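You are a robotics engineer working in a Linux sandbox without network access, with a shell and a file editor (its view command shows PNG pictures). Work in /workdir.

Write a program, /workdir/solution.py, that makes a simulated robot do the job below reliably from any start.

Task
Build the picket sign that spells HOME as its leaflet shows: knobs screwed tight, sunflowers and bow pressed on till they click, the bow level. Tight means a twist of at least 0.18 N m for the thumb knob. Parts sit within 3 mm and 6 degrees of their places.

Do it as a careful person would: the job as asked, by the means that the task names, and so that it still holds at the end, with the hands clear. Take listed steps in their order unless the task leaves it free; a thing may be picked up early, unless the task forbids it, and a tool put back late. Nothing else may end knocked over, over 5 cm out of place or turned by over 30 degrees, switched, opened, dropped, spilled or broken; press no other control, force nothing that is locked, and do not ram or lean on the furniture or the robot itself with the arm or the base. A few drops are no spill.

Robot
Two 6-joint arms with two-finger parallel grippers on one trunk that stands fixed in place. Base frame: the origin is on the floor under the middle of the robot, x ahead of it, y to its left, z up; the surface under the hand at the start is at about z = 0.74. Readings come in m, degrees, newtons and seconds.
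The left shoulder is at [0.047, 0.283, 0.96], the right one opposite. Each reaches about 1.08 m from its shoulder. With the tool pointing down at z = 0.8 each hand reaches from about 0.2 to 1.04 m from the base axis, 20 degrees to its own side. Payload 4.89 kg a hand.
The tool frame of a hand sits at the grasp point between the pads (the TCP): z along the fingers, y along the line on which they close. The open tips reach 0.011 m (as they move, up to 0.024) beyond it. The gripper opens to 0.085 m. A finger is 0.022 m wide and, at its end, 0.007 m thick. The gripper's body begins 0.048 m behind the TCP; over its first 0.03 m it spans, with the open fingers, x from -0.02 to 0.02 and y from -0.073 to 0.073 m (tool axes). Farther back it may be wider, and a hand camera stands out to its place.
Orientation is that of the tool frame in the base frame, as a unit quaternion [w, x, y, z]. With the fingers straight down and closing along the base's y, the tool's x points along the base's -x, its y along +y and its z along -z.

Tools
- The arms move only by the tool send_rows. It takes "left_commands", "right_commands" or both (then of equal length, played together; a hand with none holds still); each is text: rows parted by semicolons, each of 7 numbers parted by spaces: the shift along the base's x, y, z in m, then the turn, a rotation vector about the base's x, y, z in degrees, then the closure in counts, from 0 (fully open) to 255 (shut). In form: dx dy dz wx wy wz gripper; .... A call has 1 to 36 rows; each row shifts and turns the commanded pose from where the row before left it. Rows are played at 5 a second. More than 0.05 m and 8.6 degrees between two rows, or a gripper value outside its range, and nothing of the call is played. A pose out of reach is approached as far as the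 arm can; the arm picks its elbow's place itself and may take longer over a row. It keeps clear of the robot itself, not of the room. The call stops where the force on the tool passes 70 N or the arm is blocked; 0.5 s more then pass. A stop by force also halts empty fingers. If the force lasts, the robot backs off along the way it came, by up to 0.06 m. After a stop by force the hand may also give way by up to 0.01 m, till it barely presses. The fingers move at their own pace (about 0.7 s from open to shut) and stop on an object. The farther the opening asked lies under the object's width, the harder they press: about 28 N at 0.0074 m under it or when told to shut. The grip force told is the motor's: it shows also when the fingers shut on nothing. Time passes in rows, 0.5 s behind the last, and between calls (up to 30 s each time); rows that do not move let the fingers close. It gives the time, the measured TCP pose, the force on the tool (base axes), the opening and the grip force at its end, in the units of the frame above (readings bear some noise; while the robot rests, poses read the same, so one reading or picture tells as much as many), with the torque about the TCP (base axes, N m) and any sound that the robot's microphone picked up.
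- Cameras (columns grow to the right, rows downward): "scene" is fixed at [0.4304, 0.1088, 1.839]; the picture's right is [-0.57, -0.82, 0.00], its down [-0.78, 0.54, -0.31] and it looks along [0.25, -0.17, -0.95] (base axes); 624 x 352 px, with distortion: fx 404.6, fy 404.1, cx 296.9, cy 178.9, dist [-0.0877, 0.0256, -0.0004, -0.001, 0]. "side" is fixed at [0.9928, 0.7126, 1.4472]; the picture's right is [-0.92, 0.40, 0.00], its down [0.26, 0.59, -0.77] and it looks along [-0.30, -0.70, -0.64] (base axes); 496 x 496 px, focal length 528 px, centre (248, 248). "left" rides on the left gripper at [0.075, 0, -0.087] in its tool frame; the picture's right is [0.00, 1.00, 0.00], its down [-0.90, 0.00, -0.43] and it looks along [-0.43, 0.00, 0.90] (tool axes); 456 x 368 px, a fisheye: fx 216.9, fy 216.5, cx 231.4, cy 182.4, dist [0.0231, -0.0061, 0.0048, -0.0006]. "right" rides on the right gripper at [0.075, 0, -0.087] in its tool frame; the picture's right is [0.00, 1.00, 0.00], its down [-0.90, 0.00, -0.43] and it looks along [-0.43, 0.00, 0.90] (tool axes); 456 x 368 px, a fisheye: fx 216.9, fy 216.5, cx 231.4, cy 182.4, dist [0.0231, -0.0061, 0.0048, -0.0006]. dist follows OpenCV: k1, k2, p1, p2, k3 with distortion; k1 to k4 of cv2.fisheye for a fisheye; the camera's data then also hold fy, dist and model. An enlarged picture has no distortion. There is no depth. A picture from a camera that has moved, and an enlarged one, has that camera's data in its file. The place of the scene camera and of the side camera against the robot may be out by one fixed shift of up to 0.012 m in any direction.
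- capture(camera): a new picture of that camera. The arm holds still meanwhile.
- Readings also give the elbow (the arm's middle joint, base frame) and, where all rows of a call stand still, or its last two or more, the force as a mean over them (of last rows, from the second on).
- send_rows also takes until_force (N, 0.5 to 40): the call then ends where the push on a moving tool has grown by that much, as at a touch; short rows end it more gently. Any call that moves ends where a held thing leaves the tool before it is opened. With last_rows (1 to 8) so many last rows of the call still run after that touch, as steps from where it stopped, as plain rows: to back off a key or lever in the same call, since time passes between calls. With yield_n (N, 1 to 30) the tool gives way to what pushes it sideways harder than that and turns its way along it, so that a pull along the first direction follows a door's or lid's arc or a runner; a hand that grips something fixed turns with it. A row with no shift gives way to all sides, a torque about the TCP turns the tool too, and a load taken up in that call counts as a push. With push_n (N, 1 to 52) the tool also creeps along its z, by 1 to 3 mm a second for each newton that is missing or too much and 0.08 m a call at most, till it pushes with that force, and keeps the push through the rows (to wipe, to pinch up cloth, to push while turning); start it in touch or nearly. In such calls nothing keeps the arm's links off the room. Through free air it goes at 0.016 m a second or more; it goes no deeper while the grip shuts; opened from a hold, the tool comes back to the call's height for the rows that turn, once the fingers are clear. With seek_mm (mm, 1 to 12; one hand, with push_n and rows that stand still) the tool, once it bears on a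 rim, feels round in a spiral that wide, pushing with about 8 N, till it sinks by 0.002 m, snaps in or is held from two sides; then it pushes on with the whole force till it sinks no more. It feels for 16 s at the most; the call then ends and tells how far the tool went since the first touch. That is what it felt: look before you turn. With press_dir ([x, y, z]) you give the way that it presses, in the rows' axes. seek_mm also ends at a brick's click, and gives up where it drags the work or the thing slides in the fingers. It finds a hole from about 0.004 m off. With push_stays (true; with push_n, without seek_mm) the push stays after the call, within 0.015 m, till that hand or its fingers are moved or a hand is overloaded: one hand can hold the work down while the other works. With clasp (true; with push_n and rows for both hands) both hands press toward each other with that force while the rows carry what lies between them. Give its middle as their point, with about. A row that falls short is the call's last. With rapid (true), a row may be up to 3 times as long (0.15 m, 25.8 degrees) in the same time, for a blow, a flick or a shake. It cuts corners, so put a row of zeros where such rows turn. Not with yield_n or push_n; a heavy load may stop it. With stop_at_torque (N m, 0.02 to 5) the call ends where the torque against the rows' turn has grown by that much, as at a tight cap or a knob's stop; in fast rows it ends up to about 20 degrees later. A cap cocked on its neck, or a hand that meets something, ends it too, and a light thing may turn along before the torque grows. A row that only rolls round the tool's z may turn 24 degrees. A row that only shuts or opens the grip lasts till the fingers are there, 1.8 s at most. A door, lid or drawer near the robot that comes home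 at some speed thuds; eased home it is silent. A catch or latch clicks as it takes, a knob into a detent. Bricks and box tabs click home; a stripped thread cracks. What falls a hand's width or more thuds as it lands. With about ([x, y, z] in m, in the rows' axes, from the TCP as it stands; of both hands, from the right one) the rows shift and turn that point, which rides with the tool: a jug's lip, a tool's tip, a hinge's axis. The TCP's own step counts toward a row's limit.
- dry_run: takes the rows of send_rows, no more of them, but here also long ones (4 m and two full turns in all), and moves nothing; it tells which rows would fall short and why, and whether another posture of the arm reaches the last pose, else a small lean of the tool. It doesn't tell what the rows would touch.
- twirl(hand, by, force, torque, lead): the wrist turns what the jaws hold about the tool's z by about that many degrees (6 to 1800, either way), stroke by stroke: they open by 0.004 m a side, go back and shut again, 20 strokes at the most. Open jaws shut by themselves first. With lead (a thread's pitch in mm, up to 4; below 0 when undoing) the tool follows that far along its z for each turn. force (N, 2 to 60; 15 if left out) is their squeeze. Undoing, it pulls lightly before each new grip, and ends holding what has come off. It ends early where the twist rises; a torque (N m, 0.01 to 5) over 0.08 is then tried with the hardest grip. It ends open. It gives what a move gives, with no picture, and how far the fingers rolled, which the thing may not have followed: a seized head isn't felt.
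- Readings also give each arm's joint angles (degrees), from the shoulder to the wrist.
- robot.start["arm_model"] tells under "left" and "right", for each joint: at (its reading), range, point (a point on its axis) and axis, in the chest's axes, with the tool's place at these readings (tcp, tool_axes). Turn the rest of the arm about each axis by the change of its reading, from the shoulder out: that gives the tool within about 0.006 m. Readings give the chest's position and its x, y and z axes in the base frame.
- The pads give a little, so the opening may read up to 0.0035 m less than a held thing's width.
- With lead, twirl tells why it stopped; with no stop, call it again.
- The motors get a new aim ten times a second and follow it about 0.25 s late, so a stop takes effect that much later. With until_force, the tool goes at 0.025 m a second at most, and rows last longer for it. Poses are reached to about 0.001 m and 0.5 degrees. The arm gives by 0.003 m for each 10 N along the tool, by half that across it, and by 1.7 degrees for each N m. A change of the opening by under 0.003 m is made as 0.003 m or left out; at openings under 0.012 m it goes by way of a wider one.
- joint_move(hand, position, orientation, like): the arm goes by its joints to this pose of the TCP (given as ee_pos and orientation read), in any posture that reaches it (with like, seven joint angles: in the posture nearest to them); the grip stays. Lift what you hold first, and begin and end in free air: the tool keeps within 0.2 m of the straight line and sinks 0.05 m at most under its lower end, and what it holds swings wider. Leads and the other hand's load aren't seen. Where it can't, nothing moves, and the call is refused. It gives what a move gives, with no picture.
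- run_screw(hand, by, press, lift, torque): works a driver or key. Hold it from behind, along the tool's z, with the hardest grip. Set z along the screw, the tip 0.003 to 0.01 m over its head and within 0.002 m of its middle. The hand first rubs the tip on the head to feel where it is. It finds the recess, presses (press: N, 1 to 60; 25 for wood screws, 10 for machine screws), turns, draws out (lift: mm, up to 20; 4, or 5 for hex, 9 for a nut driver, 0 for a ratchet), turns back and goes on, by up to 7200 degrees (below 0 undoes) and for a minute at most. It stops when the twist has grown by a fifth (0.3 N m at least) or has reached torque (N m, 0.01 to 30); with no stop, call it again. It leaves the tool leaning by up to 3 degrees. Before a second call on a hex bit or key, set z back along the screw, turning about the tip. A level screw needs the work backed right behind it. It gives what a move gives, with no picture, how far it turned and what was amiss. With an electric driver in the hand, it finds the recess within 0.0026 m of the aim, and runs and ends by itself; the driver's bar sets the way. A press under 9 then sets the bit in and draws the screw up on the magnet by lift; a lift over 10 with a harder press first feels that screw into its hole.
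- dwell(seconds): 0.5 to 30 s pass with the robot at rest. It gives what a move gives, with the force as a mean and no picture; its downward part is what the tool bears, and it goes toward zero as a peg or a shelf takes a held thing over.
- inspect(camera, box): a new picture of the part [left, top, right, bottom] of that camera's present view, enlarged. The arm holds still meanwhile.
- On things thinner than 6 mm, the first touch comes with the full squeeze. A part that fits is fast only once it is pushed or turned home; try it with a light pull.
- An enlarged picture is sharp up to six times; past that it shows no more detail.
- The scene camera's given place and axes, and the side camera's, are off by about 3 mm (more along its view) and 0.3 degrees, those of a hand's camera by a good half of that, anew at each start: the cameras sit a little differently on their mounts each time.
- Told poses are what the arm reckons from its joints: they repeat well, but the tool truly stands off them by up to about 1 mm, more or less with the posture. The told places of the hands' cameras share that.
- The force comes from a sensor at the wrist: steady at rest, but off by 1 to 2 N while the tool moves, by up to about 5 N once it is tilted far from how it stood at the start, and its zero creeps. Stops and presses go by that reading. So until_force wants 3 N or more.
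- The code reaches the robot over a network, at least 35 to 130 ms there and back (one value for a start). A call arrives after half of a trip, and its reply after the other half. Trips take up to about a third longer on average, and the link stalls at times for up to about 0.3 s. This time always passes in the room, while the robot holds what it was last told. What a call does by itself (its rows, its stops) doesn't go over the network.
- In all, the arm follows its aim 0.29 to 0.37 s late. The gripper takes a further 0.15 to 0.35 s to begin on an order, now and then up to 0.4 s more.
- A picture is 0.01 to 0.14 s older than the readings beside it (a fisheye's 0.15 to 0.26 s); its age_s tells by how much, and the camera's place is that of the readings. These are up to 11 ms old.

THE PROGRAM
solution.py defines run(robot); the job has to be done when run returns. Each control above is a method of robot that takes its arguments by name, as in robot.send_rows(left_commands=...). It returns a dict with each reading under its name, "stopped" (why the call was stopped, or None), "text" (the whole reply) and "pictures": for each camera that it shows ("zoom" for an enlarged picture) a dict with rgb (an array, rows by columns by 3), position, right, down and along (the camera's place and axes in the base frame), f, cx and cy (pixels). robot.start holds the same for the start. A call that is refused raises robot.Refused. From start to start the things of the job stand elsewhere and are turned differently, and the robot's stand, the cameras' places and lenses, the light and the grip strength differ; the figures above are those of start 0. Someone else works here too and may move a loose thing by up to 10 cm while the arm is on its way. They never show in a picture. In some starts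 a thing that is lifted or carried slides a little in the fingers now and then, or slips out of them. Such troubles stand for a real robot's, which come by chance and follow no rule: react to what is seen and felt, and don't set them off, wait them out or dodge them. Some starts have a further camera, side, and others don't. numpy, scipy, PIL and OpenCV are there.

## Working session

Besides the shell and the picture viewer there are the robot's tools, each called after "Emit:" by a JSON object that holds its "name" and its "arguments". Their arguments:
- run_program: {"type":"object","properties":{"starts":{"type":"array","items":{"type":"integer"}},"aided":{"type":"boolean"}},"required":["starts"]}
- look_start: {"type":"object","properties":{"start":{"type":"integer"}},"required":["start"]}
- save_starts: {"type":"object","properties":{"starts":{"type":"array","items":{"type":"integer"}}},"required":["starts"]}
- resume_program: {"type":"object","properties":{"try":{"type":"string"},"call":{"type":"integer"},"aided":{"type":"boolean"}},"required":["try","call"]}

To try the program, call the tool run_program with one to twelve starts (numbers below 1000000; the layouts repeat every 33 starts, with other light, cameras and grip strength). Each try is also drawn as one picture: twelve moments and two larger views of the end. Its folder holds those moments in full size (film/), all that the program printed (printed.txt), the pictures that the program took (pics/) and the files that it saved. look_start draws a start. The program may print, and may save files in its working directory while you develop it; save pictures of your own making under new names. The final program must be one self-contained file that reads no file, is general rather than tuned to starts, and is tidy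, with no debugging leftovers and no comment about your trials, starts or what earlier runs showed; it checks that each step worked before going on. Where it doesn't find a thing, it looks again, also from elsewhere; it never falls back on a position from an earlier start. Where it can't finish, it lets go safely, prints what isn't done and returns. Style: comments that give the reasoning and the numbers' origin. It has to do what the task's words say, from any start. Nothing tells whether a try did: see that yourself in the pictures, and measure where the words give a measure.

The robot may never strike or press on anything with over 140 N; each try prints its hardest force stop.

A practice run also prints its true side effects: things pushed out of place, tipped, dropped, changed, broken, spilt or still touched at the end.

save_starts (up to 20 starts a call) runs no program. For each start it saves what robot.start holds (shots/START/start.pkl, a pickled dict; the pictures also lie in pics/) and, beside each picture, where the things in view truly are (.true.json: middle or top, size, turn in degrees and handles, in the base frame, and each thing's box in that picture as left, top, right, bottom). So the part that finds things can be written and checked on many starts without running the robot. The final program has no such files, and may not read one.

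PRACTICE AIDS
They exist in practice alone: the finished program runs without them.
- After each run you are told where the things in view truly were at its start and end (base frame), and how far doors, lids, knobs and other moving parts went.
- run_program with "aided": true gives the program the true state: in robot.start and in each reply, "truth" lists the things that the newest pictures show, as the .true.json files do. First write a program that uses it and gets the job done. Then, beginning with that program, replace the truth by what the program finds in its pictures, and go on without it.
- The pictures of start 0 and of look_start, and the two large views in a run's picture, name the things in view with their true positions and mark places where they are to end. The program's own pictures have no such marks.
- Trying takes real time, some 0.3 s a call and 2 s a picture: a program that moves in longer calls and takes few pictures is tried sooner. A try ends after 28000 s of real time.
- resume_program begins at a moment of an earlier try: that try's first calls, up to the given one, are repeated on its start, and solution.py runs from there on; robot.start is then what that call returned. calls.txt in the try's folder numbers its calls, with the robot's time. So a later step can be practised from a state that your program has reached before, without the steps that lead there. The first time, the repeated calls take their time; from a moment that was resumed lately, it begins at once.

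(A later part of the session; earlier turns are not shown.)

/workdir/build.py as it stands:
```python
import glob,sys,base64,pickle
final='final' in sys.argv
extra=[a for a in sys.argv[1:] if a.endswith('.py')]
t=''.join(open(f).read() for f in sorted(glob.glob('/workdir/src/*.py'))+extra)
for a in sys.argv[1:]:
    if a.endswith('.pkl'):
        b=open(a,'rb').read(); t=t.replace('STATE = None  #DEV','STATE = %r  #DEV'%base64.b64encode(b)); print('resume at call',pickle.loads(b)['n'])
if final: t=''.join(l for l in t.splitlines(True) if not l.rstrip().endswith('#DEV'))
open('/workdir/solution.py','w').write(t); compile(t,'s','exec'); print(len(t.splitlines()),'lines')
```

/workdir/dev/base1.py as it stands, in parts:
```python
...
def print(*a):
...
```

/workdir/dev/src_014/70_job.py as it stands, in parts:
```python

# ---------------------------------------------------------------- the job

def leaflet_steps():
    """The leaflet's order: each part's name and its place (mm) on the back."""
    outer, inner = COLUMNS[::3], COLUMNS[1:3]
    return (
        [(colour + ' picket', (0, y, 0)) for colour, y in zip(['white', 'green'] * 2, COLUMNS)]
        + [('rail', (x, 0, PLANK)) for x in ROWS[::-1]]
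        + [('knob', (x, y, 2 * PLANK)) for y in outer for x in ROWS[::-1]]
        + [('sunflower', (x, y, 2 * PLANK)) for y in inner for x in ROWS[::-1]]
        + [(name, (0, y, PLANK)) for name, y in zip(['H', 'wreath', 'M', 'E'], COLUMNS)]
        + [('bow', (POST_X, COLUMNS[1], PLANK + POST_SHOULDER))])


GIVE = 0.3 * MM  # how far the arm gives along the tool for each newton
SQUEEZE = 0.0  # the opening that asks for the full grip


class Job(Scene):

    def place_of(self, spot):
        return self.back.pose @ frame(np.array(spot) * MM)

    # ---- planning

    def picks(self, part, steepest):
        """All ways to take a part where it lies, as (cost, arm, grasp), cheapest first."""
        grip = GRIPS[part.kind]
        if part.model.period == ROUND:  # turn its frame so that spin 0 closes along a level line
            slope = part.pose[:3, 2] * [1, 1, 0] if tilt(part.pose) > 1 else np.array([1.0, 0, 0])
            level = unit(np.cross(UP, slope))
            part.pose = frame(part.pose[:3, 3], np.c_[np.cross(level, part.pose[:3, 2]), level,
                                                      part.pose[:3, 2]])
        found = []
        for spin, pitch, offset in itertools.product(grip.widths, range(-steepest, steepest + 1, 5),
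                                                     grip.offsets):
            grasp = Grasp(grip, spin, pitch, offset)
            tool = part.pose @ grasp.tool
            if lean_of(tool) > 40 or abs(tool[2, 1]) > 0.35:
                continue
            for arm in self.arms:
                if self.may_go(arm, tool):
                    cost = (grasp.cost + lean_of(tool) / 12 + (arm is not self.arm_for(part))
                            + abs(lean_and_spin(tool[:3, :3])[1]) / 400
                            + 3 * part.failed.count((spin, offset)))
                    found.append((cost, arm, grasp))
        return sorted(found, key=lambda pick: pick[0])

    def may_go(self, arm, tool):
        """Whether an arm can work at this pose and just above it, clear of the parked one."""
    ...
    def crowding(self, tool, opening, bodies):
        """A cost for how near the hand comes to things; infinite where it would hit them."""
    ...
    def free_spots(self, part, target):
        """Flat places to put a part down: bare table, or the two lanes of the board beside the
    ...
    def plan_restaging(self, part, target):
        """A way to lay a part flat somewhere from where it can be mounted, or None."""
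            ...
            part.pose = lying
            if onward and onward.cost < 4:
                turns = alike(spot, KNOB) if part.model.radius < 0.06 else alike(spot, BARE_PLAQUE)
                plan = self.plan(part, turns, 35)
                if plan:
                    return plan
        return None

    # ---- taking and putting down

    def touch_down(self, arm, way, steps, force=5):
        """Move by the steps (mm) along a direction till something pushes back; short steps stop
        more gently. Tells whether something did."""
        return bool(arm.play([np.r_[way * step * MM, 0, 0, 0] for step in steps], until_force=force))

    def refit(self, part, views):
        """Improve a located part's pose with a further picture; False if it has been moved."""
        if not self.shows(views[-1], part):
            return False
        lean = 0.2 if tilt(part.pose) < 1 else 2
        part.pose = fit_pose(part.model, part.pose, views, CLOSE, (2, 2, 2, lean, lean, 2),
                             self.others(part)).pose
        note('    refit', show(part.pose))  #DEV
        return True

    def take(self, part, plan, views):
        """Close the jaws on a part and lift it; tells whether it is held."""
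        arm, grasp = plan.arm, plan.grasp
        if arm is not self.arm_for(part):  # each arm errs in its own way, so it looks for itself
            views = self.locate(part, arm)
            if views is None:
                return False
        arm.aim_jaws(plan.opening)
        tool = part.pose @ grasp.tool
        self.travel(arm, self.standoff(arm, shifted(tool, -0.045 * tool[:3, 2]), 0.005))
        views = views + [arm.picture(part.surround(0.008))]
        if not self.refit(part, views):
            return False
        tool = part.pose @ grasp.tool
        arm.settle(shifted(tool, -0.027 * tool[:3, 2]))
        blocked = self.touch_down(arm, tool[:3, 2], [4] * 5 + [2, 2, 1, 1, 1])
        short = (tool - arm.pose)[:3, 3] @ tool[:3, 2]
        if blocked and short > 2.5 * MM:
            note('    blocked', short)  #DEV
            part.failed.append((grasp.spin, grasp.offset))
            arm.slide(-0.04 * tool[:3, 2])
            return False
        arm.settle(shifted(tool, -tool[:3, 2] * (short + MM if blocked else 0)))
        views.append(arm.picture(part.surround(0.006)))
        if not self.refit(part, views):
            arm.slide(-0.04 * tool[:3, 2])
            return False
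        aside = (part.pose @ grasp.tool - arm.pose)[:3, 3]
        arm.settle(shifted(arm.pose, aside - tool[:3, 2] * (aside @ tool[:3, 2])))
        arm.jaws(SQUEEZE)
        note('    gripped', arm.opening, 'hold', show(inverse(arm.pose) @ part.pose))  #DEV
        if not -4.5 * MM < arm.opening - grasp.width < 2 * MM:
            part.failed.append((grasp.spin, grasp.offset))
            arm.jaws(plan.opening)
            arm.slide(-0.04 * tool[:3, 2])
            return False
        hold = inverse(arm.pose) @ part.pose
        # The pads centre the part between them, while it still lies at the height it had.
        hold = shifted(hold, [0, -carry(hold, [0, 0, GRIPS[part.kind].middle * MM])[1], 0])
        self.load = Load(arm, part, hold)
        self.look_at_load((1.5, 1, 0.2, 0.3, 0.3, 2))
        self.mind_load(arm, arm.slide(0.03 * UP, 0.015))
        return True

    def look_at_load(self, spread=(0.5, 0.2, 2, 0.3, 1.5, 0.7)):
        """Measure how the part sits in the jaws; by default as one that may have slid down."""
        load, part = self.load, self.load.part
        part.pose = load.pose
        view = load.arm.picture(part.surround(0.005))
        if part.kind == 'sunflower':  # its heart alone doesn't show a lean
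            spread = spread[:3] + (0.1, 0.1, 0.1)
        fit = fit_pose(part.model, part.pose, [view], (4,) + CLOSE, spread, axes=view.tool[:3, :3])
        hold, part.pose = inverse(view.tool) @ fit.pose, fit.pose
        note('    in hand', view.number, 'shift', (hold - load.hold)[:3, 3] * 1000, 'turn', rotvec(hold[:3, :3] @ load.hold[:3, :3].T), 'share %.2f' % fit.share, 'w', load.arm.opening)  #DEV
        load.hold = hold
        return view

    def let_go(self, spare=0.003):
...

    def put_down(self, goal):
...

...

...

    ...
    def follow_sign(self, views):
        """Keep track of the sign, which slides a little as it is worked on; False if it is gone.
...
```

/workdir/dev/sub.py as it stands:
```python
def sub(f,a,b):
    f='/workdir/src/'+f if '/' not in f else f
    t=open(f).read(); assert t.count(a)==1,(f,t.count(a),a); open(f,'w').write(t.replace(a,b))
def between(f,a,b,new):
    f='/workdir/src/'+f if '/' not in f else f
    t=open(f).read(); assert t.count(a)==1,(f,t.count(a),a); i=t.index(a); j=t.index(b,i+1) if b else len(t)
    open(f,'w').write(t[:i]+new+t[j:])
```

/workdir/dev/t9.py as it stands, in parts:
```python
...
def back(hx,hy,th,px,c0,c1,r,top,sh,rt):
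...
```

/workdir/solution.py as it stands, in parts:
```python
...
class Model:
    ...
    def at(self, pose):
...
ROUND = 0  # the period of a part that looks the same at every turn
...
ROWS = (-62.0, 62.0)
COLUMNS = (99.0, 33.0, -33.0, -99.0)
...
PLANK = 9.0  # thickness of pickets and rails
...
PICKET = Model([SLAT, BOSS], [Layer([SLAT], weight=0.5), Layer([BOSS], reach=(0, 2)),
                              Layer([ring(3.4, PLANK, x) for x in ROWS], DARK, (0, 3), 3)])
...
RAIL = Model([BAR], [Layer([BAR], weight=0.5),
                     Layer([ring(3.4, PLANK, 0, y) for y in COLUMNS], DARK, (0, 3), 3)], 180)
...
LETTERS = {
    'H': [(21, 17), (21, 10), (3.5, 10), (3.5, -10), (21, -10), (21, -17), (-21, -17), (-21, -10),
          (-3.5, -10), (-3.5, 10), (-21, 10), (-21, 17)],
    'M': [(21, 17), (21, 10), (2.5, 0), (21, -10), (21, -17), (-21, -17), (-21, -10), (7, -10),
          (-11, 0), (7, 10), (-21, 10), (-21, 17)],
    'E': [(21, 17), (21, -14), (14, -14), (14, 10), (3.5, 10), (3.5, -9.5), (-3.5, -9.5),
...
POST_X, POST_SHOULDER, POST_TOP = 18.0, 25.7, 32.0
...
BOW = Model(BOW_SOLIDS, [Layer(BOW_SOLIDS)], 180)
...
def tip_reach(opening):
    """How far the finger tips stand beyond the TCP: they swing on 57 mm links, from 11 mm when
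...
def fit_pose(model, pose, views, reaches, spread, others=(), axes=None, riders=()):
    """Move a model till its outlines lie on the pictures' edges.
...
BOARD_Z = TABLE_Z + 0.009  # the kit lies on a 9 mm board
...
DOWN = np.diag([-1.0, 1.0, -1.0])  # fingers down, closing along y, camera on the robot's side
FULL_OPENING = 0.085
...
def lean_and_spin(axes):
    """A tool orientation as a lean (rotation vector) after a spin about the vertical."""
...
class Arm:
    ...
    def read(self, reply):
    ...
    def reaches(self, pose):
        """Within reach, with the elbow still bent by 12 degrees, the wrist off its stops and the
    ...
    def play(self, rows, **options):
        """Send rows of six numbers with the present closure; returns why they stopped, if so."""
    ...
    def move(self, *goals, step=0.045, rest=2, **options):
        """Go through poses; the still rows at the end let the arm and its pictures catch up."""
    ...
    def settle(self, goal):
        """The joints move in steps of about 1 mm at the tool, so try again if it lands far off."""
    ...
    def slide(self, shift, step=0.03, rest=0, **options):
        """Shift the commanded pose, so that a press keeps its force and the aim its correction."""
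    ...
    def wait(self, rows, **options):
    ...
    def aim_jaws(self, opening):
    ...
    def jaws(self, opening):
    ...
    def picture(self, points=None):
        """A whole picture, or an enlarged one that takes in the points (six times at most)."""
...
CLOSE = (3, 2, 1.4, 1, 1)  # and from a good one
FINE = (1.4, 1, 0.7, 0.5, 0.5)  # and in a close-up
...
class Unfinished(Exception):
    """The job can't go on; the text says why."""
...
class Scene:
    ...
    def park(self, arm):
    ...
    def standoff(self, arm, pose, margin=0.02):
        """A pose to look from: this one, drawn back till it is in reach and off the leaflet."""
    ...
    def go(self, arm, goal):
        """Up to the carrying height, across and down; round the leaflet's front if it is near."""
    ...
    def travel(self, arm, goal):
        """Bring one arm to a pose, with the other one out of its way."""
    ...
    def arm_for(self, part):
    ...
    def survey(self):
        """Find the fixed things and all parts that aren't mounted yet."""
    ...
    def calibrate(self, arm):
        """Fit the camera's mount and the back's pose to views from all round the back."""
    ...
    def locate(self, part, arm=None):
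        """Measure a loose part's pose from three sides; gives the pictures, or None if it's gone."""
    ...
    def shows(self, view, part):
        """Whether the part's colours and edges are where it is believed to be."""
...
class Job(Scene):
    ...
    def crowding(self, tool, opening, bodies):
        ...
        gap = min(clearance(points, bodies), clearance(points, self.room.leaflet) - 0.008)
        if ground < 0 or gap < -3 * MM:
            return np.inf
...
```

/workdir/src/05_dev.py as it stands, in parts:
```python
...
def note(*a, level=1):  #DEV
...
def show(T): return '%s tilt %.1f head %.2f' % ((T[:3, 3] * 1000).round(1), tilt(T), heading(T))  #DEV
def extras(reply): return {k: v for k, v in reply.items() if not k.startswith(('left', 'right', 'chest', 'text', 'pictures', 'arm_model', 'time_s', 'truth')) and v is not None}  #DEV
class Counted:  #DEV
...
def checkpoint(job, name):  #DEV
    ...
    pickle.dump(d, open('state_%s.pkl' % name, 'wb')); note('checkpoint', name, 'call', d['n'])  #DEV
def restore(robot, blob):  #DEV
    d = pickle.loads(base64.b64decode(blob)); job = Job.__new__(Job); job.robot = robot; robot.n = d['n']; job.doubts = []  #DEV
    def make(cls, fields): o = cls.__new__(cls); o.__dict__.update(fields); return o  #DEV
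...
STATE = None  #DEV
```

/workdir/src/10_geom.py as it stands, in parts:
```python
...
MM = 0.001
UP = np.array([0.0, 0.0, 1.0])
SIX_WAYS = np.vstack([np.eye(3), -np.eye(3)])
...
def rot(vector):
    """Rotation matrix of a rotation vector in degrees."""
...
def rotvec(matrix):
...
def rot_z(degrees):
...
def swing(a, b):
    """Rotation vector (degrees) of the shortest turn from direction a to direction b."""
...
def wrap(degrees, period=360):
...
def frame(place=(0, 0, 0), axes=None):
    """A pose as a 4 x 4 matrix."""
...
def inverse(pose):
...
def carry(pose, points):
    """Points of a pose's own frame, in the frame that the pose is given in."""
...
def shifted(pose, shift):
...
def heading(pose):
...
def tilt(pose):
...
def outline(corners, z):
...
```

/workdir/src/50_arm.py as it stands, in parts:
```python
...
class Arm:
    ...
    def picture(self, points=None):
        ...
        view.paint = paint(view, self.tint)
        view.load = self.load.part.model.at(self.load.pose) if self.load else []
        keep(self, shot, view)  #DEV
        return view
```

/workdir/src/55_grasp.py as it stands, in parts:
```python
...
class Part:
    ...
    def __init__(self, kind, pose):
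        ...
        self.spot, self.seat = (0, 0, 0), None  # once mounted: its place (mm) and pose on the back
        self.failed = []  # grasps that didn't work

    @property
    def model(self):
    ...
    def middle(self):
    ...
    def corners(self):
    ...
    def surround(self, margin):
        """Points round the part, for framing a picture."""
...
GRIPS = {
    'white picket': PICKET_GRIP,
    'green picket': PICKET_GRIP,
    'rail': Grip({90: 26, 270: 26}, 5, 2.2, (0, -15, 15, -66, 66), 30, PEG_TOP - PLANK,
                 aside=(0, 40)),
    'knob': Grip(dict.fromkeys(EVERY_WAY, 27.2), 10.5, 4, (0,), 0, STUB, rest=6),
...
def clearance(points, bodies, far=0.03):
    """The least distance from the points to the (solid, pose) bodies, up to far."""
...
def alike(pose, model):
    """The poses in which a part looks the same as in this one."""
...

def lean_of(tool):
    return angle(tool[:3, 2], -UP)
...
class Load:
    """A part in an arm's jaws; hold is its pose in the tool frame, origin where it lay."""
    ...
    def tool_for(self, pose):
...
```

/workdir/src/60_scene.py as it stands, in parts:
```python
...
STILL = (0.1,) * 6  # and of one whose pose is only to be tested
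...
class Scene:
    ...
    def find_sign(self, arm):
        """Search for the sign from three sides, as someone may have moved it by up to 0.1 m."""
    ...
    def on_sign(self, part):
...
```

```bash
cd /workdir && python3 - <<'EOF'
t=open('src/70_job.py').read()
i=t.index("    def picks(self"); j=t.index("    # ---- taking and putting down")
planning=t[i:j]
open('src/70_handling.py','w').write('''

# ---------------------------------------------------------------- picking up and putting down

GIVE = 0.3 * MM  # how far the arm gives along the tool for each newton
SQUEEZE = 0.0  # the opening that asks for the full grip


class Handling(Scene):
    """Choosing a grasp, taking a part with it and laying it down again."""

    # ---- planning

'''+planning+'''    # ---- taking

    @staticmethod
    def touch_down(arm, way, steps, force=5):
        """Move by the steps (mm) along a direction till something pushes back; short steps stop
        more gently. Tells whether something did."""
        return bool(arm.play([np.r_[way * step * MM, 0, 0, 0] for step in steps], until_force=force))

    def hover(self, arm, tool, opening):
        arm.aim_jaws(opening)
        self.travel(arm, self.standoff(arm, shifted(tool, -0.045 * tool[:3, 2]), 0.005))

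    def straddle(self, arm, tool):
        """Bring the open fingers down round a part; False if they land on something."""
        way = tool[:3, 2]
        arm.settle(shifted(tool, -0.027 * way))
        touched = self.touch_down(arm, way, [4] * 5 + [2, 2, 1, 1, 1])
        short = (tool - arm.pose)[:3, 3] @ way
        if touched and short > 2.5 * MM:
            note('    BLOCKED', short)  #DEV
            return False
        arm.settle(shifted(tool, -way * (short + MM if touched else 0)))
        return True

    def refit(self, part, views):
        """Improve a located part's pose with a further picture; False if it has been moved."""
        if not self.shows(views[-1], part):
            note('    MOVED')  #DEV
            return False
        lean = 0.2 if tilt(part.pose) < 1 else 2
        part.pose = fit_pose(part.model, part.pose, views, CLOSE, (2, 2, 2, lean, lean, 2),
                             self.others(part)).pose
        note('    refit', show(part.pose))  #DEV
        return True

    def close_on(self, part, plan, views):
        """Go in, correcting the aim with a picture before and after, and shut the jaws."""
        arm, grasp = plan.arm, plan.grasp
        self.hover(arm, part.pose @ grasp.tool, plan.opening)
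        views = views + [arm.picture(part.surround(0.008))]
        if not self.refit(part, views):
            return False
        if not self.straddle(arm, part.pose @ grasp.tool):
            part.failed.append((grasp.spin, grasp.offset))
            return False
        if not self.refit(part, views + [arm.picture(part.surround(0.006))]):
            return False
        aside, way = (part.pose @ grasp.tool - arm.pose)[:3, 3], arm.pose[:3, 2]
        arm.settle(shifted(arm.pose, aside - way * (aside @ way)))
        arm.jaws(SQUEEZE)
        note('    gripped', arm.opening, 'hold', show(inverse(arm.pose) @ part.pose))  #DEV
        if -4.5 * MM < arm.opening - grasp.width < 2 * MM:  # the pads may give by 3.5 mm
            return True
        note('    WRONG WIDTH')  #DEV
        part.failed.append((grasp.spin, grasp.offset))
        arm.jaws(plan.opening)
        return False

    def take(self, part, plan, views):
        """Pick a part up; returns the load, or None."""
        arm = plan.arm
        if arm is not self.arm_for(part):  # each arm errs in its own way, so it looks for itself
            name, pose = part.name, part.pose
            views = self.locate(part, arm)
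            if not views or part.name != name:
                return None
            part.pose = nearest_alike(part.pose, part.model, pose)
        if not self.close_on(part, plan, views):
            arm.slide(-0.04 * arm.pose[:3, 2])
            return None
        hold = inverse(arm.pose) @ part.pose
        # The pads centre the part between them, while it still lies at the height it had.
        hold = shifted(hold, [0, -carry(hold, [0, 0, GRIPS[part.kind].middle * MM])[1], 0])
        arm.load = load = Load(arm, part, hold)
        self.look_at_load(load, (1.5, 1, 0.2, 0.3, 0.3, 2))
        if self.touch_down(arm, UP, [5] * 6, 6):  # no part weighs a newton, so it is caught
            note('    CAUGHT')  #DEV
            part.failed.append((plan.grasp.spin, plan.grasp.offset))
            self.let_go(load)
            return None
        return load

    def look_at_load(self, load, spread=None):
        """Measure how the part sits in the jaws; tells whether it was seen well.

        Without a spread, it is taken for one that may have slid down or swung between the pads.
        """
        part, far = load.part, spread is None
        spread = spread or (0.5, 0.2, 2, 0.3, 1.5, 0.7)
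        if part.kind == 'sunflower':  # its heart alone doesn't show a lean
            spread = spread[:3] + STILL[3:]
        part.pose = load.pose
        view = load.arm.picture(part.surround(0.005))

        def fit_from(hold):
            return fit_pose(part.model, view.tool @ hold, [view], (4,) + CLOSE, spread,
                            axes=view.tool[:3, :3])

        fit = fit_from(load.hold)
        if far and fit.share < 0.5:
            pads = frame(carry(load.hold, [0, 0, GRIPS[part.kind].middle * MM]) * [0, 0, 1])
            best = max((fit_from(shifted(pads, [x, 0, z]) @ frame(axes=rot([0, pitch, 0]))
                                 @ inverse(pads) @ load.hold)
                        for x, z, pitch in itertools.product((-0.004, 0, 0.004), (0, 0.005),
                                                             (-14, -7, 0, 7, 14))),
                       key=lambda fit: fit.share)
            note('    SLID? %.2f %.2f' % (fit.share, best.share))  #DEV
            fit = best if best.share > fit.share + 0.1 else fit
        hold, part.pose = inverse(view.tool) @ fit.pose, fit.pose
        note('    in hand', view.number, 'shift', (hold - load.hold)[:3, 3] * 1000, 'turn', rotvec(hold[:3, :3] @ load.hold[:3, :3].T), 'share %.2f' % fit.share, 'w', load.arm.opening)  #DEV
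        load.hold = hold
        return fit.share > 0.25

    # ---- putting down

    @staticmethod
    def unload(arm):
        """Draw back till the tool no longer presses, or it would spring forward when opened."""
        for _ in range(4):
            if arm.force[2] > 2.5:
                arm.slide(UP * GIVE * (arm.force[2] + 1), rest=2)

    def let_go(self, load, spare=0.003):
        """Take the push off, open just enough and draw the fingers out."""
        arm = load.arm
        arm.load, load.part.pose = None, load.pose
        self.unload(arm)
        arm.jaws(load.width + spare)
        arm.slide(-0.03 * arm.pose[:3, 2], 0.01)

    def put_down(self, load, goal):
        self.travel(load.arm, shifted(load.tool_for(goal), UP * 0.03))
        self.look_at_load(load)
        if not load.arm.move(shifted(load.tool_for(goal), UP * 0.008), rest=0, until_force=6):
            self.touch_down(load.arm, -UP, [1] * 22, 4)
        self.let_go(load, 0.01)

    def set_aside(self, load):
        """Lay a part down flat on a free place, or else where it was taken from."""
        part, others = load.part, self.others(load.part)
        note('    SET ASIDE')  #DEV
        for spot in self.free_spots(part, load.origin):
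            goal = nearest_alike(spot, part.model, load.pose)
            tool = load.tool_for(goal)
            if self.may_go(load.arm, tool) and self.crowding(tool, load.width + 0.01, others) < 2:
                return self.put_down(load, goal)
        return self.put_down(load, load.origin)

    @staticmethod
    def give_up_load(arm):
        """After a slip: the part lies somewhere below the hand."""
        load, arm.load = arm.load, None
        note('    DROPPED at', show(load.pose), arm.reply['time_s'])  #DEV
        load.part.pose = frame(np.r_[load.pose[:2, 3], BOARD_Z], rot_z(heading(load.pose)))
        arm.jaws(load.width + 0.004)
''')
open('src/80_job.py','w').write('''

# ---------------------------------------------------------------- the job

def leaflet_steps():
    """The leaflet's order: each part's name and its place (mm) on the back."""
    outer, inner = COLUMNS[::3], COLUMNS[1:3]
    return (
        [(colour + ' picket', (0, y, 0)) for colour, y in zip(['white', 'green'] * 2, COLUMNS)]
        + [('rail', (x, 0, PLANK)) for x in ROWS[::-1]]
        + [('knob', (x, y, 2 * PLANK)) for y in outer for x in ROWS[::-1]]
        + [('sunflower', (x, y, 2 * PLANK)) for y in inner for x in ROWS[::-1]]
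        + [(name, (0, y, PLANK)) for name, y in zip(['H', 'wreath', 'M', 'E'], COLUMNS)]
        + [('bow', (POST_X, COLUMNS[1], PLANK + POST_SHOULDER))])


TWIST = 0.25  # N m for a knob: the 0.18 asked for, with room for the sensor's error
CLICKING = ('sunflower', 'bow')


def has_clicked(arm):
    return 'snap' in arm.heard or 'click' in arm.heard


class Job(Handling):
    """The leaflet's steps, each checked by touch and by sight."""

    def place_of(self, spot):
        return self.back.pose @ frame(np.array(spot) * MM)

    def host_of(self, part, spot):
        """The part that this one goes onto."""
        if part.kind == 'plaque':
            return next(other for other in self.mounted if other.spot == (0, spot[1], 0))
        if part.kind == 'bow':
            return next(other for other in self.mounted if other.name == 'wreath')
        return self.back

    # ---- putting a part on

    def look_from_above(self, load, host, seat):
        """Hold the part just over its place, a little aside so that the camera sees that place."""
        arm, grip = load.arm, GRIPS[load.part.kind]
        tool = load.tool_for(host.pose @ seat)
        inward = np.sign(tool[:3, 1] @ (arm.base - tool[:3, 3]))
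        aside = tool[:3, :2] @ (grip.aside * [1, inward]) * [1, 1, 0]
        self.travel(arm, self.standoff(arm, shifted(tool, aside + UP * (grip.entry + 0.045)), 0.005))
        load.part.pose = load.pose
        return self.follow_sign([arm.picture(self.back.surround(0.02))])

    def sight(self, load, host, seat):
        """Measure both the part and what it goes onto; as one camera sees both from one pose, its
        own errors cancel.

        seat is the part's place in the host's frame. Returns the tool's pose for it, or None if
        the part can't be put on as it is held.
        """
        arm, part = load.arm, load.part
        if not self.look_from_above(load, host, seat):
            self.find_sign(arm)
            self.look_from_above(load, host, seat)
        if not self.look_at_load(load):
            return None
        foot = (host.pose @ seat)[:3, 3]
        if host is self.back:  # of the pegs that the part takes, the one nearest to the camera
            body, eye = part.model.at(host.pose @ seat), (arm.pose @ arm.mount)[:3, 3]
            feet = carry(host.pose, outline(list(itertools.product(ROWS, COLUMNS)), seat[2, 3] / MM + 3))
            foot = min((foot for foot in feet if clearance(foot[None], body) < 0),
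                       key=lambda foot: np.linalg.norm(foot - eye))
        close = arm.picture(foot + UP * GRIPS[part.kind].entry + 0.014 * SIX_WAYS)
        fit = fit_pose(host.model, host.pose, [close], FINE, (1, 1, 0.05, 0.01, 0.01, 0.01),
                       self.others(host))
        note('    host', close.number, (fit.pose - host.pose)[:3, 3] * 1000, 'share %.2f' % fit.share, fit.count, 'UNSEEN' * (fit.share < 0.4))  #DEV
        tool = load.tool_for((fit.pose if fit.share > 0.4 else host.pose) @ seat)
        # A knob is turned about the tool's axis, so it has to lie on that axis.
        askew = part.kind == 'knob' and (lean_of(tool) > 3 or np.hypot(*load.hold[:2, 3]) > 2 * MM)
        if askew or not arm.reaches(tool) or self.crowding(tool, load.width, self.others(part)) > 12:
            note('    BAD HOLD', show(load.hold), arm.reaches(tool), self.crowding(tool, load.width, self.others(part)))  #DEV
            return None
        return tool

    def insert(self, load, tool):
        """Lower the part onto its pegs, feeling for them if it lands on top; tells if it is on."""
        arm, grip = load.arm, GRIPS[load.part.kind]

        def height():
            return arm.pose[2, 3] - tool[2, 3]

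        tool = shifted(tool, np.array(MISS.pop(len(self.mounted), (0, 0, 0))) * MM)  #DEV
        if arm.move(shifted(tool, UP * (grip.entry + 0.012)), rest=0, until_force=8):
            note('    IN THE WAY', height())  #DEV
            return False
        arm.settle(shifted(tool, UP * (grip.entry + 0.004)))
        quick = max(0, round((grip.entry / MM - 7) / 3))
        self.touch_down(arm, -UP, [1] * 9 + [3] * quick + [1] * 10)
        note('    down: height %.1f' % (height() * 1000), 'off', (arm.pose - tool)[:2, 3] * 1000, 'force', arm.force, bool(arm.reply['stopped']), arm.heard)  #DEV
        halfway = (grip.entry + grip.rest) / 2
        if height() > halfway:  # only then: on a part that is on, the spiral would drag the sign
            arm.wait(2, push_n=10, seek_mm=3, press_dir=[0, 0, -1])
            note('    SEEK: height %.1f' % (height() * 1000), 'off', (arm.pose - tool)[:2, 3] * 1000, 'force', arm.force, bool(arm.reply['stopped']), arm.heard)  #DEV
        if grip.rest + 2 * MM < height() < halfway:  # it is on, but rubs
            self.touch_down(arm, -UP, [1] * round(height() / MM + 4), 10)
            note('    PUSHED: height %.1f' % (height() * 1000))  #DEV
        return has_clicked(arm) or height() < min(halfway, grip.rest + 2 * MM)

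    def put_on(self, load, host, seat):
        """Tells whether the part could be brought onto its pegs."""
        load.arm.heard = ''
        for _ in range(3):
            tool = self.sight(load, host, seat)
            if tool is None:
                break
            if self.insert(load, tool):
                return True
            self.unload(load.arm)
            if self.touch_down(load.arm, UP, [2] * 14, 8):  # it is on after all, and holds
                return True
        return False

    # ---- fastening

    def screw(self, arm):
        """Run a knob down its six turns of 1 mm; tells whether it ended tight."""
        start = arm.pose[2, 3]
        for _ in range(5):
            stopped = arm.read(self.robot.twirl(hand=arm.side, by=1800, force=15, torque=TWIST,
                                                lead=1.0))['stopped']
            note('    twirl: sunk %.1f' % ((start - arm.pose[2, 3]) * 1000), 'force', arm.force, extras(arm.reply))  #DEV
            if stopped or start - arm.pose[2, 3] > 0.008:  # any deeper, the tips would meet the rail
                break
        arm.jaws(0.04)
        arm.slide(0.03 * UP, 0.01)
        return 'torque asked for' in (stopped or '')

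    @staticmethod
    def press(arm, most):
        """Push down by about 3 N a step till it clicks: a sunflower takes 10 N, the bow 20 N.
        Sinking by 3 mm with no click means that the fingers slide."""
        start = arm.pose[2, 3]
        for _ in range(20):
            if has_clicked(arm) or arm.force[2] > most or start - arm.pose[2, 3] > 3 * MM:
                break
            arm.slide(-UP * 1.5 * MM, rest=2)
        note('    press: sunk %.1f' % ((start - arm.pose[2, 3]) * 1000), 'force', arm.force, arm.heard or 'NO CLICK')  #DEV
        return has_clicked(arm)

    def fasten(self, load):
        """Finish what the part needs and leave it; tells whether it is fast."""
        if load.part.kind == 'knob':
            load.arm.load = None
            return self.screw(load.arm)
        fast = load.part.kind not in CLICKING or self.press(load.arm, 30)
        self.let_go(load)
        return fast

    def fasten_again(self, load):
        """A second go at a part that stands on its peg: grip a knob anew, or press on the top of
        the others with shut fingers, which don't slide."""
        arm, part = load.arm, load.part
        tool = load.tool_for(part.pose)
        note('    AGAIN')  #DEV
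        if part.kind == 'knob':
            self.hover(arm, tool, load.width + 0.012)
            return self.straddle(arm, tool) and self.screw(arm)
        top = np.r_[part.pose[:2, 3], part.corners[:, 2].max() + tip_reach(0)]
        tool = frame(top, rot_z(lean_and_spin(tool[:3, :3])[1]) @ DOWN)
        self.hover(arm, tool, 0)
        arm.settle(shifted(tool, UP * 0.008))
        self.touch_down(arm, -UP, [1] * 14)
        fast = self.press(arm, 36)
        arm.slide(0.04 * UP, 0.01)
        return fast

    def level_bow(self, load, place):
        """Turn the bow on its post till it is level."""
        arm = load.arm
        note('    LEVEL BOW')  #DEV
        tool = load.tool_for(load.part.pose)
        self.hover(arm, tool, load.width + 0.008)
        if self.straddle(arm, tool):
            arm.jaws(SQUEEZE)
            arm.move(load.tool_for(frame(load.part.pose[:3, 3], place[:3, :3])), until_force=10)
        self.let_go(load)

    # ---- checking

    def check(self, arm, part, host, seat):
        """Look at a part that has been put on from two sides, and set its pose to what is seen.
        Returns how far it stands over its place, or None if it isn't there."""
        part.pose = host.pose @ seat
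        arm.aim_jaws(FULL_OPENING)
        axes, views = rot_z(lean_and_spin(arm.pose[:3, :3])[1]) @ DOWN, []
        for side in (1, -1):
            offset = 0.04 * side * axes[:, 1] + 0.1 * UP
            self.go(arm, self.standoff(arm, frame(part.middle + offset, axes)))
            if not views:
                self.follow_sign([arm.picture(self.back.surround(0.02))])
                part.pose = host.pose @ seat
            views.append(arm.picture(part.surround(0.01)))
        place, others = part.pose, self.others(part)
        fits = [fit_pose(part.model, shifted(place, UP * height), views, CLOSE,
                         (2, 2, 0.05, 0.01, 0.01, 4), others) for height in (0, 0.003, 0.006)]
        note('    check', views[0].number, (fits[0].pose - place)[:2, 3] * 1000, 'turn %.2f' % wrap(heading(fits[0].pose) - heading(place)), 'shares', np.array([f.share for f in fits]))  #DEV
        fit = max(fits, key=lambda fit: fit.share + 0.1 * (fit is fits[0]))
        if fit.share < 0.3 or np.linalg.norm((fit.pose - place)[:2, 3]) > 0.004:
            note('    NOT IN PLACE')  #DEV
            return None
        part.pose = fit.pose
        return fit.pose[2, 3] - place[2, 3]

    def mount(self, load, goal, spot):
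        """Put the held part on at the goal pose; tells whether it sits there and is fast."""
        part, arm = load.part, load.arm
        host = self.host_of(part, spot)
        seat = inverse(self.place_of(host.spot)) @ goal
        if not self.put_on(load, host, seat):
            self.set_aside(load)
            return False
        part.fast = self.fasten(load)
        height = self.check(arm, part, host, seat)
        if height is not None and (not part.fast or part.kind == 'knob' and height > 2 * MM):
            part.fast = self.fasten_again(load)
            height = self.check(arm, part, host, seat)
        for _ in range(2):
            if (part.kind == 'bow' and height is not None
                    and abs(wrap(heading(part.pose) - heading(self.back.pose), 180)) > 3):
                self.level_bow(load, host.pose @ seat)
                height = self.check(arm, part, host, seat)
        return part.fast and height is not None and height < 2 * MM

    @staticmethod
    def sits(part, place):
        """Whether a part that has been fastened is within the task's 3 mm and 6 degrees."""
        pose = nearest_alike(part.pose, part.model, place)
        turn = tilt(pose) if part.model.period == ROUND else turn_between(pose, place)
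        return part.fast and np.linalg.norm((pose - place)[:3, 3]) < 3 * MM and turn < 6

    # ---- the steps

    def next_part(self, name, target):
        """The loose part to use: of those that may be the one named, the nearest to its place."""
        fitting = [part for part in self.loose if part.name == name]
        unread = [part for part in self.loose if part.name == 'plaque' and name in (*LETTERS, 'wreath')]
        side = np.sign(carry(inverse(self.back.pose), target[:3, 3])[1].round(3))
        return min(fitting or unread, default=None, key=lambda part: (
            np.linalg.norm(part.middle - target[:3, 3]) + part.put_off - self.on_sign(part)
            - 3 * side * np.clip(part.middle[1] - self.back.pose[1, 3], -0.1, 0.1)))

    def bring(self, part, views, spot):
        """One go with a located part: mount it, or lay it so that it can be mounted next time."""
        target = self.place_of(spot)
        plan = self.plan(part, alike(target, part.model), GRIPS[part.kind].pitch)
        direct = plan is not None and plan.cost < 9
        if not direct:
            plan = self.plan_restaging(part, target)
        if plan is None:  # it may be easier once its neighbours are gone, or seen anew
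            note('  NO PLAN')  #DEV
            part.put_off += 1
            return False
        note('  plan', 'direct' if direct else 'RESTAGE', plan.arm.side, 'spin', plan.grasp.spin, 'pitch', plan.grasp.pitch, 'offset', plan.grasp.offset, 'open %.0f' % (plan.opening * 1000), 'cost %.1f' % plan.cost, 'goal', show(plan.goal))  #DEV
        try:
            load = self.take(part, plan, views)
            if load and direct:
                return self.mount(load, plan.goal, spot)
            if load:
                self.put_down(load, plan.goal)
        except Dropped:
            self.give_up_load(plan.arm)
        return False

    def do_step(self, name, spot):
        misses = 0
        for _ in range(14):  # reading the plaques alone may take four rounds
            part = self.next_part(name, self.place_of(spot))
            views = part and self.locate(part, self.arm_for(part), (0, 45, -45)[misses % 3])
            if not views or part.name == 'plaque':
                misses += 1
                note('  MISS', misses)  #DEV
                if part is None or misses % 2 == 0:
                    self.survey()
            elif part.name == name and (self.sits(part, self.place_of(spot))
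                                        or self.bring(part, views, spot)):
                part.spot, part.seat = spot, inverse(self.back.pose) @ part.pose
                self.loose.remove(part)
                self.mounted.append(part)
                return
        raise Unfinished(f"the {name} didn't go on")

    def steps_left(self):
        done = [part.spot for part in self.mounted]
        return [(name, spot) for name, spot in leaflet_steps() if spot not in done]

    def look_over(self):
        """See the finished sign once more; a top part that has left its place is loose again."""
        for arm in self.arms:
            own = [part for part in self.mounted
                   if part.spot[1] * arm.sense > 0 and part.model not in (PICKET, RAIL)]
            points, views = np.vstack([part.surround(0.005) for part in own]), []
            arm.aim_jaws(FULL_OPENING)
            for x in (0, 0.09):
                self.travel(arm, self.standoff(arm, frame(points.mean(0) + [x, 0, 0.11], DOWN)))
                views.append(arm.picture(points))
            self.follow_sign(views)
            for part in own:
                if not any(self.shows(view, part) for view in views):
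                    note('  GONE', part.name, part.spot)  #DEV
                    self.mounted.remove(part)
                    self.loose.append(part)

    def prepare(self):
        for arm in self.arms:
            self.park(arm)
        self.survey()
        for arm in self.arms[::-1]:
            self.calibrate(arm)

    def build(self):
        for _ in range(2):
            for name, spot in self.steps_left():
                checkpoint(self, '%02d' % len(self.mounted))  #DEV
                note('STEP', len(self.mounted), name, spot, 't', max(a.reply['time_s'] for a in self.arms))  #DEV
                self.do_step(name, spot)
                if len(self.mounted) == STOP: return  #DEV
            self.look_over()
            if not self.steps_left():
                return

    def withdraw(self):
        """Lay down what is still held and take both hands clear."""
        for arm in sorted(self.arms, key=lambda arm: arm.pose[2, 3]):
            try:
                if arm.load:
                    self.set_aside(arm.load)
            except (Unfinished, Dropped):
                self.give_up_load(arm)
            self.park(arm)


MISS, STOP = {}, 99  #DEV
def run(robot):
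    robot = Counted(robot)  #DEV
    if STATE: job = restore(robot, STATE); job.prepare = lambda: 0  #DEV
    else:  #DEV
        pass  #DEV
    job = Job(robot)
    if STATE: job = restore(robot, STATE); job.prepare = lambda: 0  #DEV
    try:
        job.prepare()
        job.build()
    except (Unfinished, robot.Refused) as reason:
        print('Stopped:', reason)
    try:
        job.withdraw()
    except (Unfinished, robot.Refused) as reason:
        print("The hands couldn't be taken clear:", reason)
    left = [name for name, _ in job.steps_left()]
    print('Not mounted: ' + ', '.join(left) if left else 'The sign is finished.')
''')
import os; os.remove('src/70_job.py')
exec(open('/workdir/dev/sub.py').read())
sub('80_job.py','''    if STATE: job = restore(robot, STATE); job.prepare = lambda: 0  #DEV
    else:  #DEV
        pass  #DEV
    job = Job(robot)
    if STATE: job = restore(robot, STATE); job.prepare = lambda: 0  #DEV
''','''    if STATE: globals()['Job'] = functools.partial(restore, blob=STATE, cls=globals()['Job'])  #DEV
    job = Job(robot)
    if STATE: job.prepare = lambda: 0  #DEV
''')
sub('05_dev.py',"def restore(robot, blob):","def restore(robot, blob, cls):")
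sub('05_dev.py',"job = Job.__new__(Job)","job = cls.__new__(cls)")
sub('55_grasp.py','''        self.failed = []  # grasps that didn't work
''','''        self.fast = False  # whether it has been felt to go home
        self.failed, self.put_off = [], 0  # grasps that didn't work; how often none was found
''')
sub('55_grasp.py','''def lean_of(tool):''','''def turn_between(a, b):
    return np.linalg.norm(rotvec(a[:3, :3] @ b[:3, :3].T))


def nearest_alike(pose, model, other):
    """Of the poses that look like this one, that which is turned most like the other."""
    if model.period == ROUND:
        return frame(pose[:3, 3], rot(swing(other[:3, 2], pose[:3, 2])) @ other[:3, :3])
    return min(alike(pose, model), key=lambda turned: turn_between(turned, other))


def lean_of(tool):''')
EOF
python3 build.py; grep -n "self.load\|mind_load" src/6*.py src/7*.py src/8*.py; sed -n '/^def swing/,/^def angle/p' src/10_geom.py; python3 -m pyflakes solution.py 2>/dev/null | head
```

```text
2042 lines
def swing(a, b):
    """Rotation vector (degrees) of the shortest turn from direction a to direction b."""
    axis = np.cross(a, b)
    sine = np.linalg.norm(axis)
    if sine < 1e-9:
        return np.zeros(3) if np.dot(a, b) > 0 else 180 * unit(np.cross(a, [0.6, 0.8, 0.1]))
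    return axis / sine * np.degrees(np.arctan2(sine, np.dot(a, b)))


def angle(a, b):
```

```bash
cd /workdir && cat > /tmp/e2.py <<'EOF'
exec(open('/workdir/dev/sub.py').read())
between('70_handling.py','''        if arm is not self.arm_for(part):  # each arm errs''','''        if not self.close_on(part, plan, views):''','')
sub('70_handling.py','''            self.let_go(load)
            return None
        return load''','''            self.let_go(load)
            return None
        part.fast = False
        return load''')
sub('70_handling.py','''        part.pose = load.pose
        view = load.arm.picture(part.surround(0.005))''','''        part.pose = load.pose
        view = load.arm.picture(part.surround(0.005))''')
sub('70_handling.py',"gap < -3 * MM","gap < -1.5 * MM")
sub('50_arm.py','''        view.load = self.load.part.model.at(self.load.pose) if self.load else []
''','''        if self.load:
            self.load.part.pose = self.load.pose
        view.load = self.load.part.bodies if self.load else []
''')
sub('80_job.py','''        load.part.pose = load.pose
        return self.follow_sign''','''        return self.follow_sign''')
sub('80_job.py',"if askew or not arm.reaches(tool) or self.crowding(tool, load.width, self.others(part)) > 12:","if askew or not arm.reaches(tool) or self.crowding(tool, load.width, self.others(part)) > 99:")
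sub('80_job.py','''        fits = [fit_pose(part.model, shifted(place, UP * height), views, CLOSE,
                         (2, 2, 0.05, 0.01, 0.01, 4), others) for height in (0, 0.003, 0.006)]''','''        # The others' height has been felt; a knob's hasn't, as the fingers regrip it all the time.
        heights = (0, 0.003, 0.006) if part.kind == 'knob' else (0,)
        fits = [fit_pose(part.model, shifted(place, UP * height), views, CLOSE,
                         (2, 2, 0.05, 0.01, 0.01, 4), others) for height in heights]''')
sub('80_job.py','''            except (Unfinished, Dropped):
''','''            except Dropped:
''')
EOF
python3 /tmp/e2.py && python3 build.py && python3 - <<'EOF'
import ast,builtins
src=open('/workdir/solution.py').read()
import symtable
t=symtable.symtable(src,'s','exec')
top={s.get_name() for s in t.get_symbols() if s.is_assigned() or s.is_imported() or s.is_namespace()}
def walk(t):
    for s in t.get_symbols():
        if s.is_global() and s.is_referenced() and s.get_name() not in top and not hasattr(builtins,s.get_name()): print('undefined',s.get_name(),'in',t.get_name())
    for c in t.get_children(): walk(c)
walk(t)
EOF
cat > dev/undef.py <<'EOF'
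import builtins,symtable,re
src=open('/workdir/solution.py').read()
t=symtable.symtable(src,'s','exec')
top={s.get_name() for s in t.get_symbols() if s.is_assigned() or s.is_imported() or s.is_namespace()}
def walk(t):
    for s in t.get_symbols():
        if s.is_global() and s.is_referenced() and s.get_name() not in top and not hasattr(builtins,s.get_name()): print('undefined',s.get_name(),'in',t.get_name())
    for c in t.get_children(): walk(c)
walk(t)
defs=set(re.findall(r'def (\w+)',src))|set(re.findall(r'\.(\w+)(?=[\w., ]* [-+|&]?= )',src))
for m in sorted(set(re.findall(r'\b(?:self|arm|load|part|job|plan|grip|grasp)\.(\w+)',src))):
    if m not in defs: print('attr?',m)
for n in sorted(top|set(re.findall(r'def (\w+)',src))):
    if len(re.findall(r'\b'+n+r'\b',src))<2: print('unused',n)
EOF
python3 dev/undef.py
```

```text
2040 lines
unused __getattr__
unused os
unused run
```

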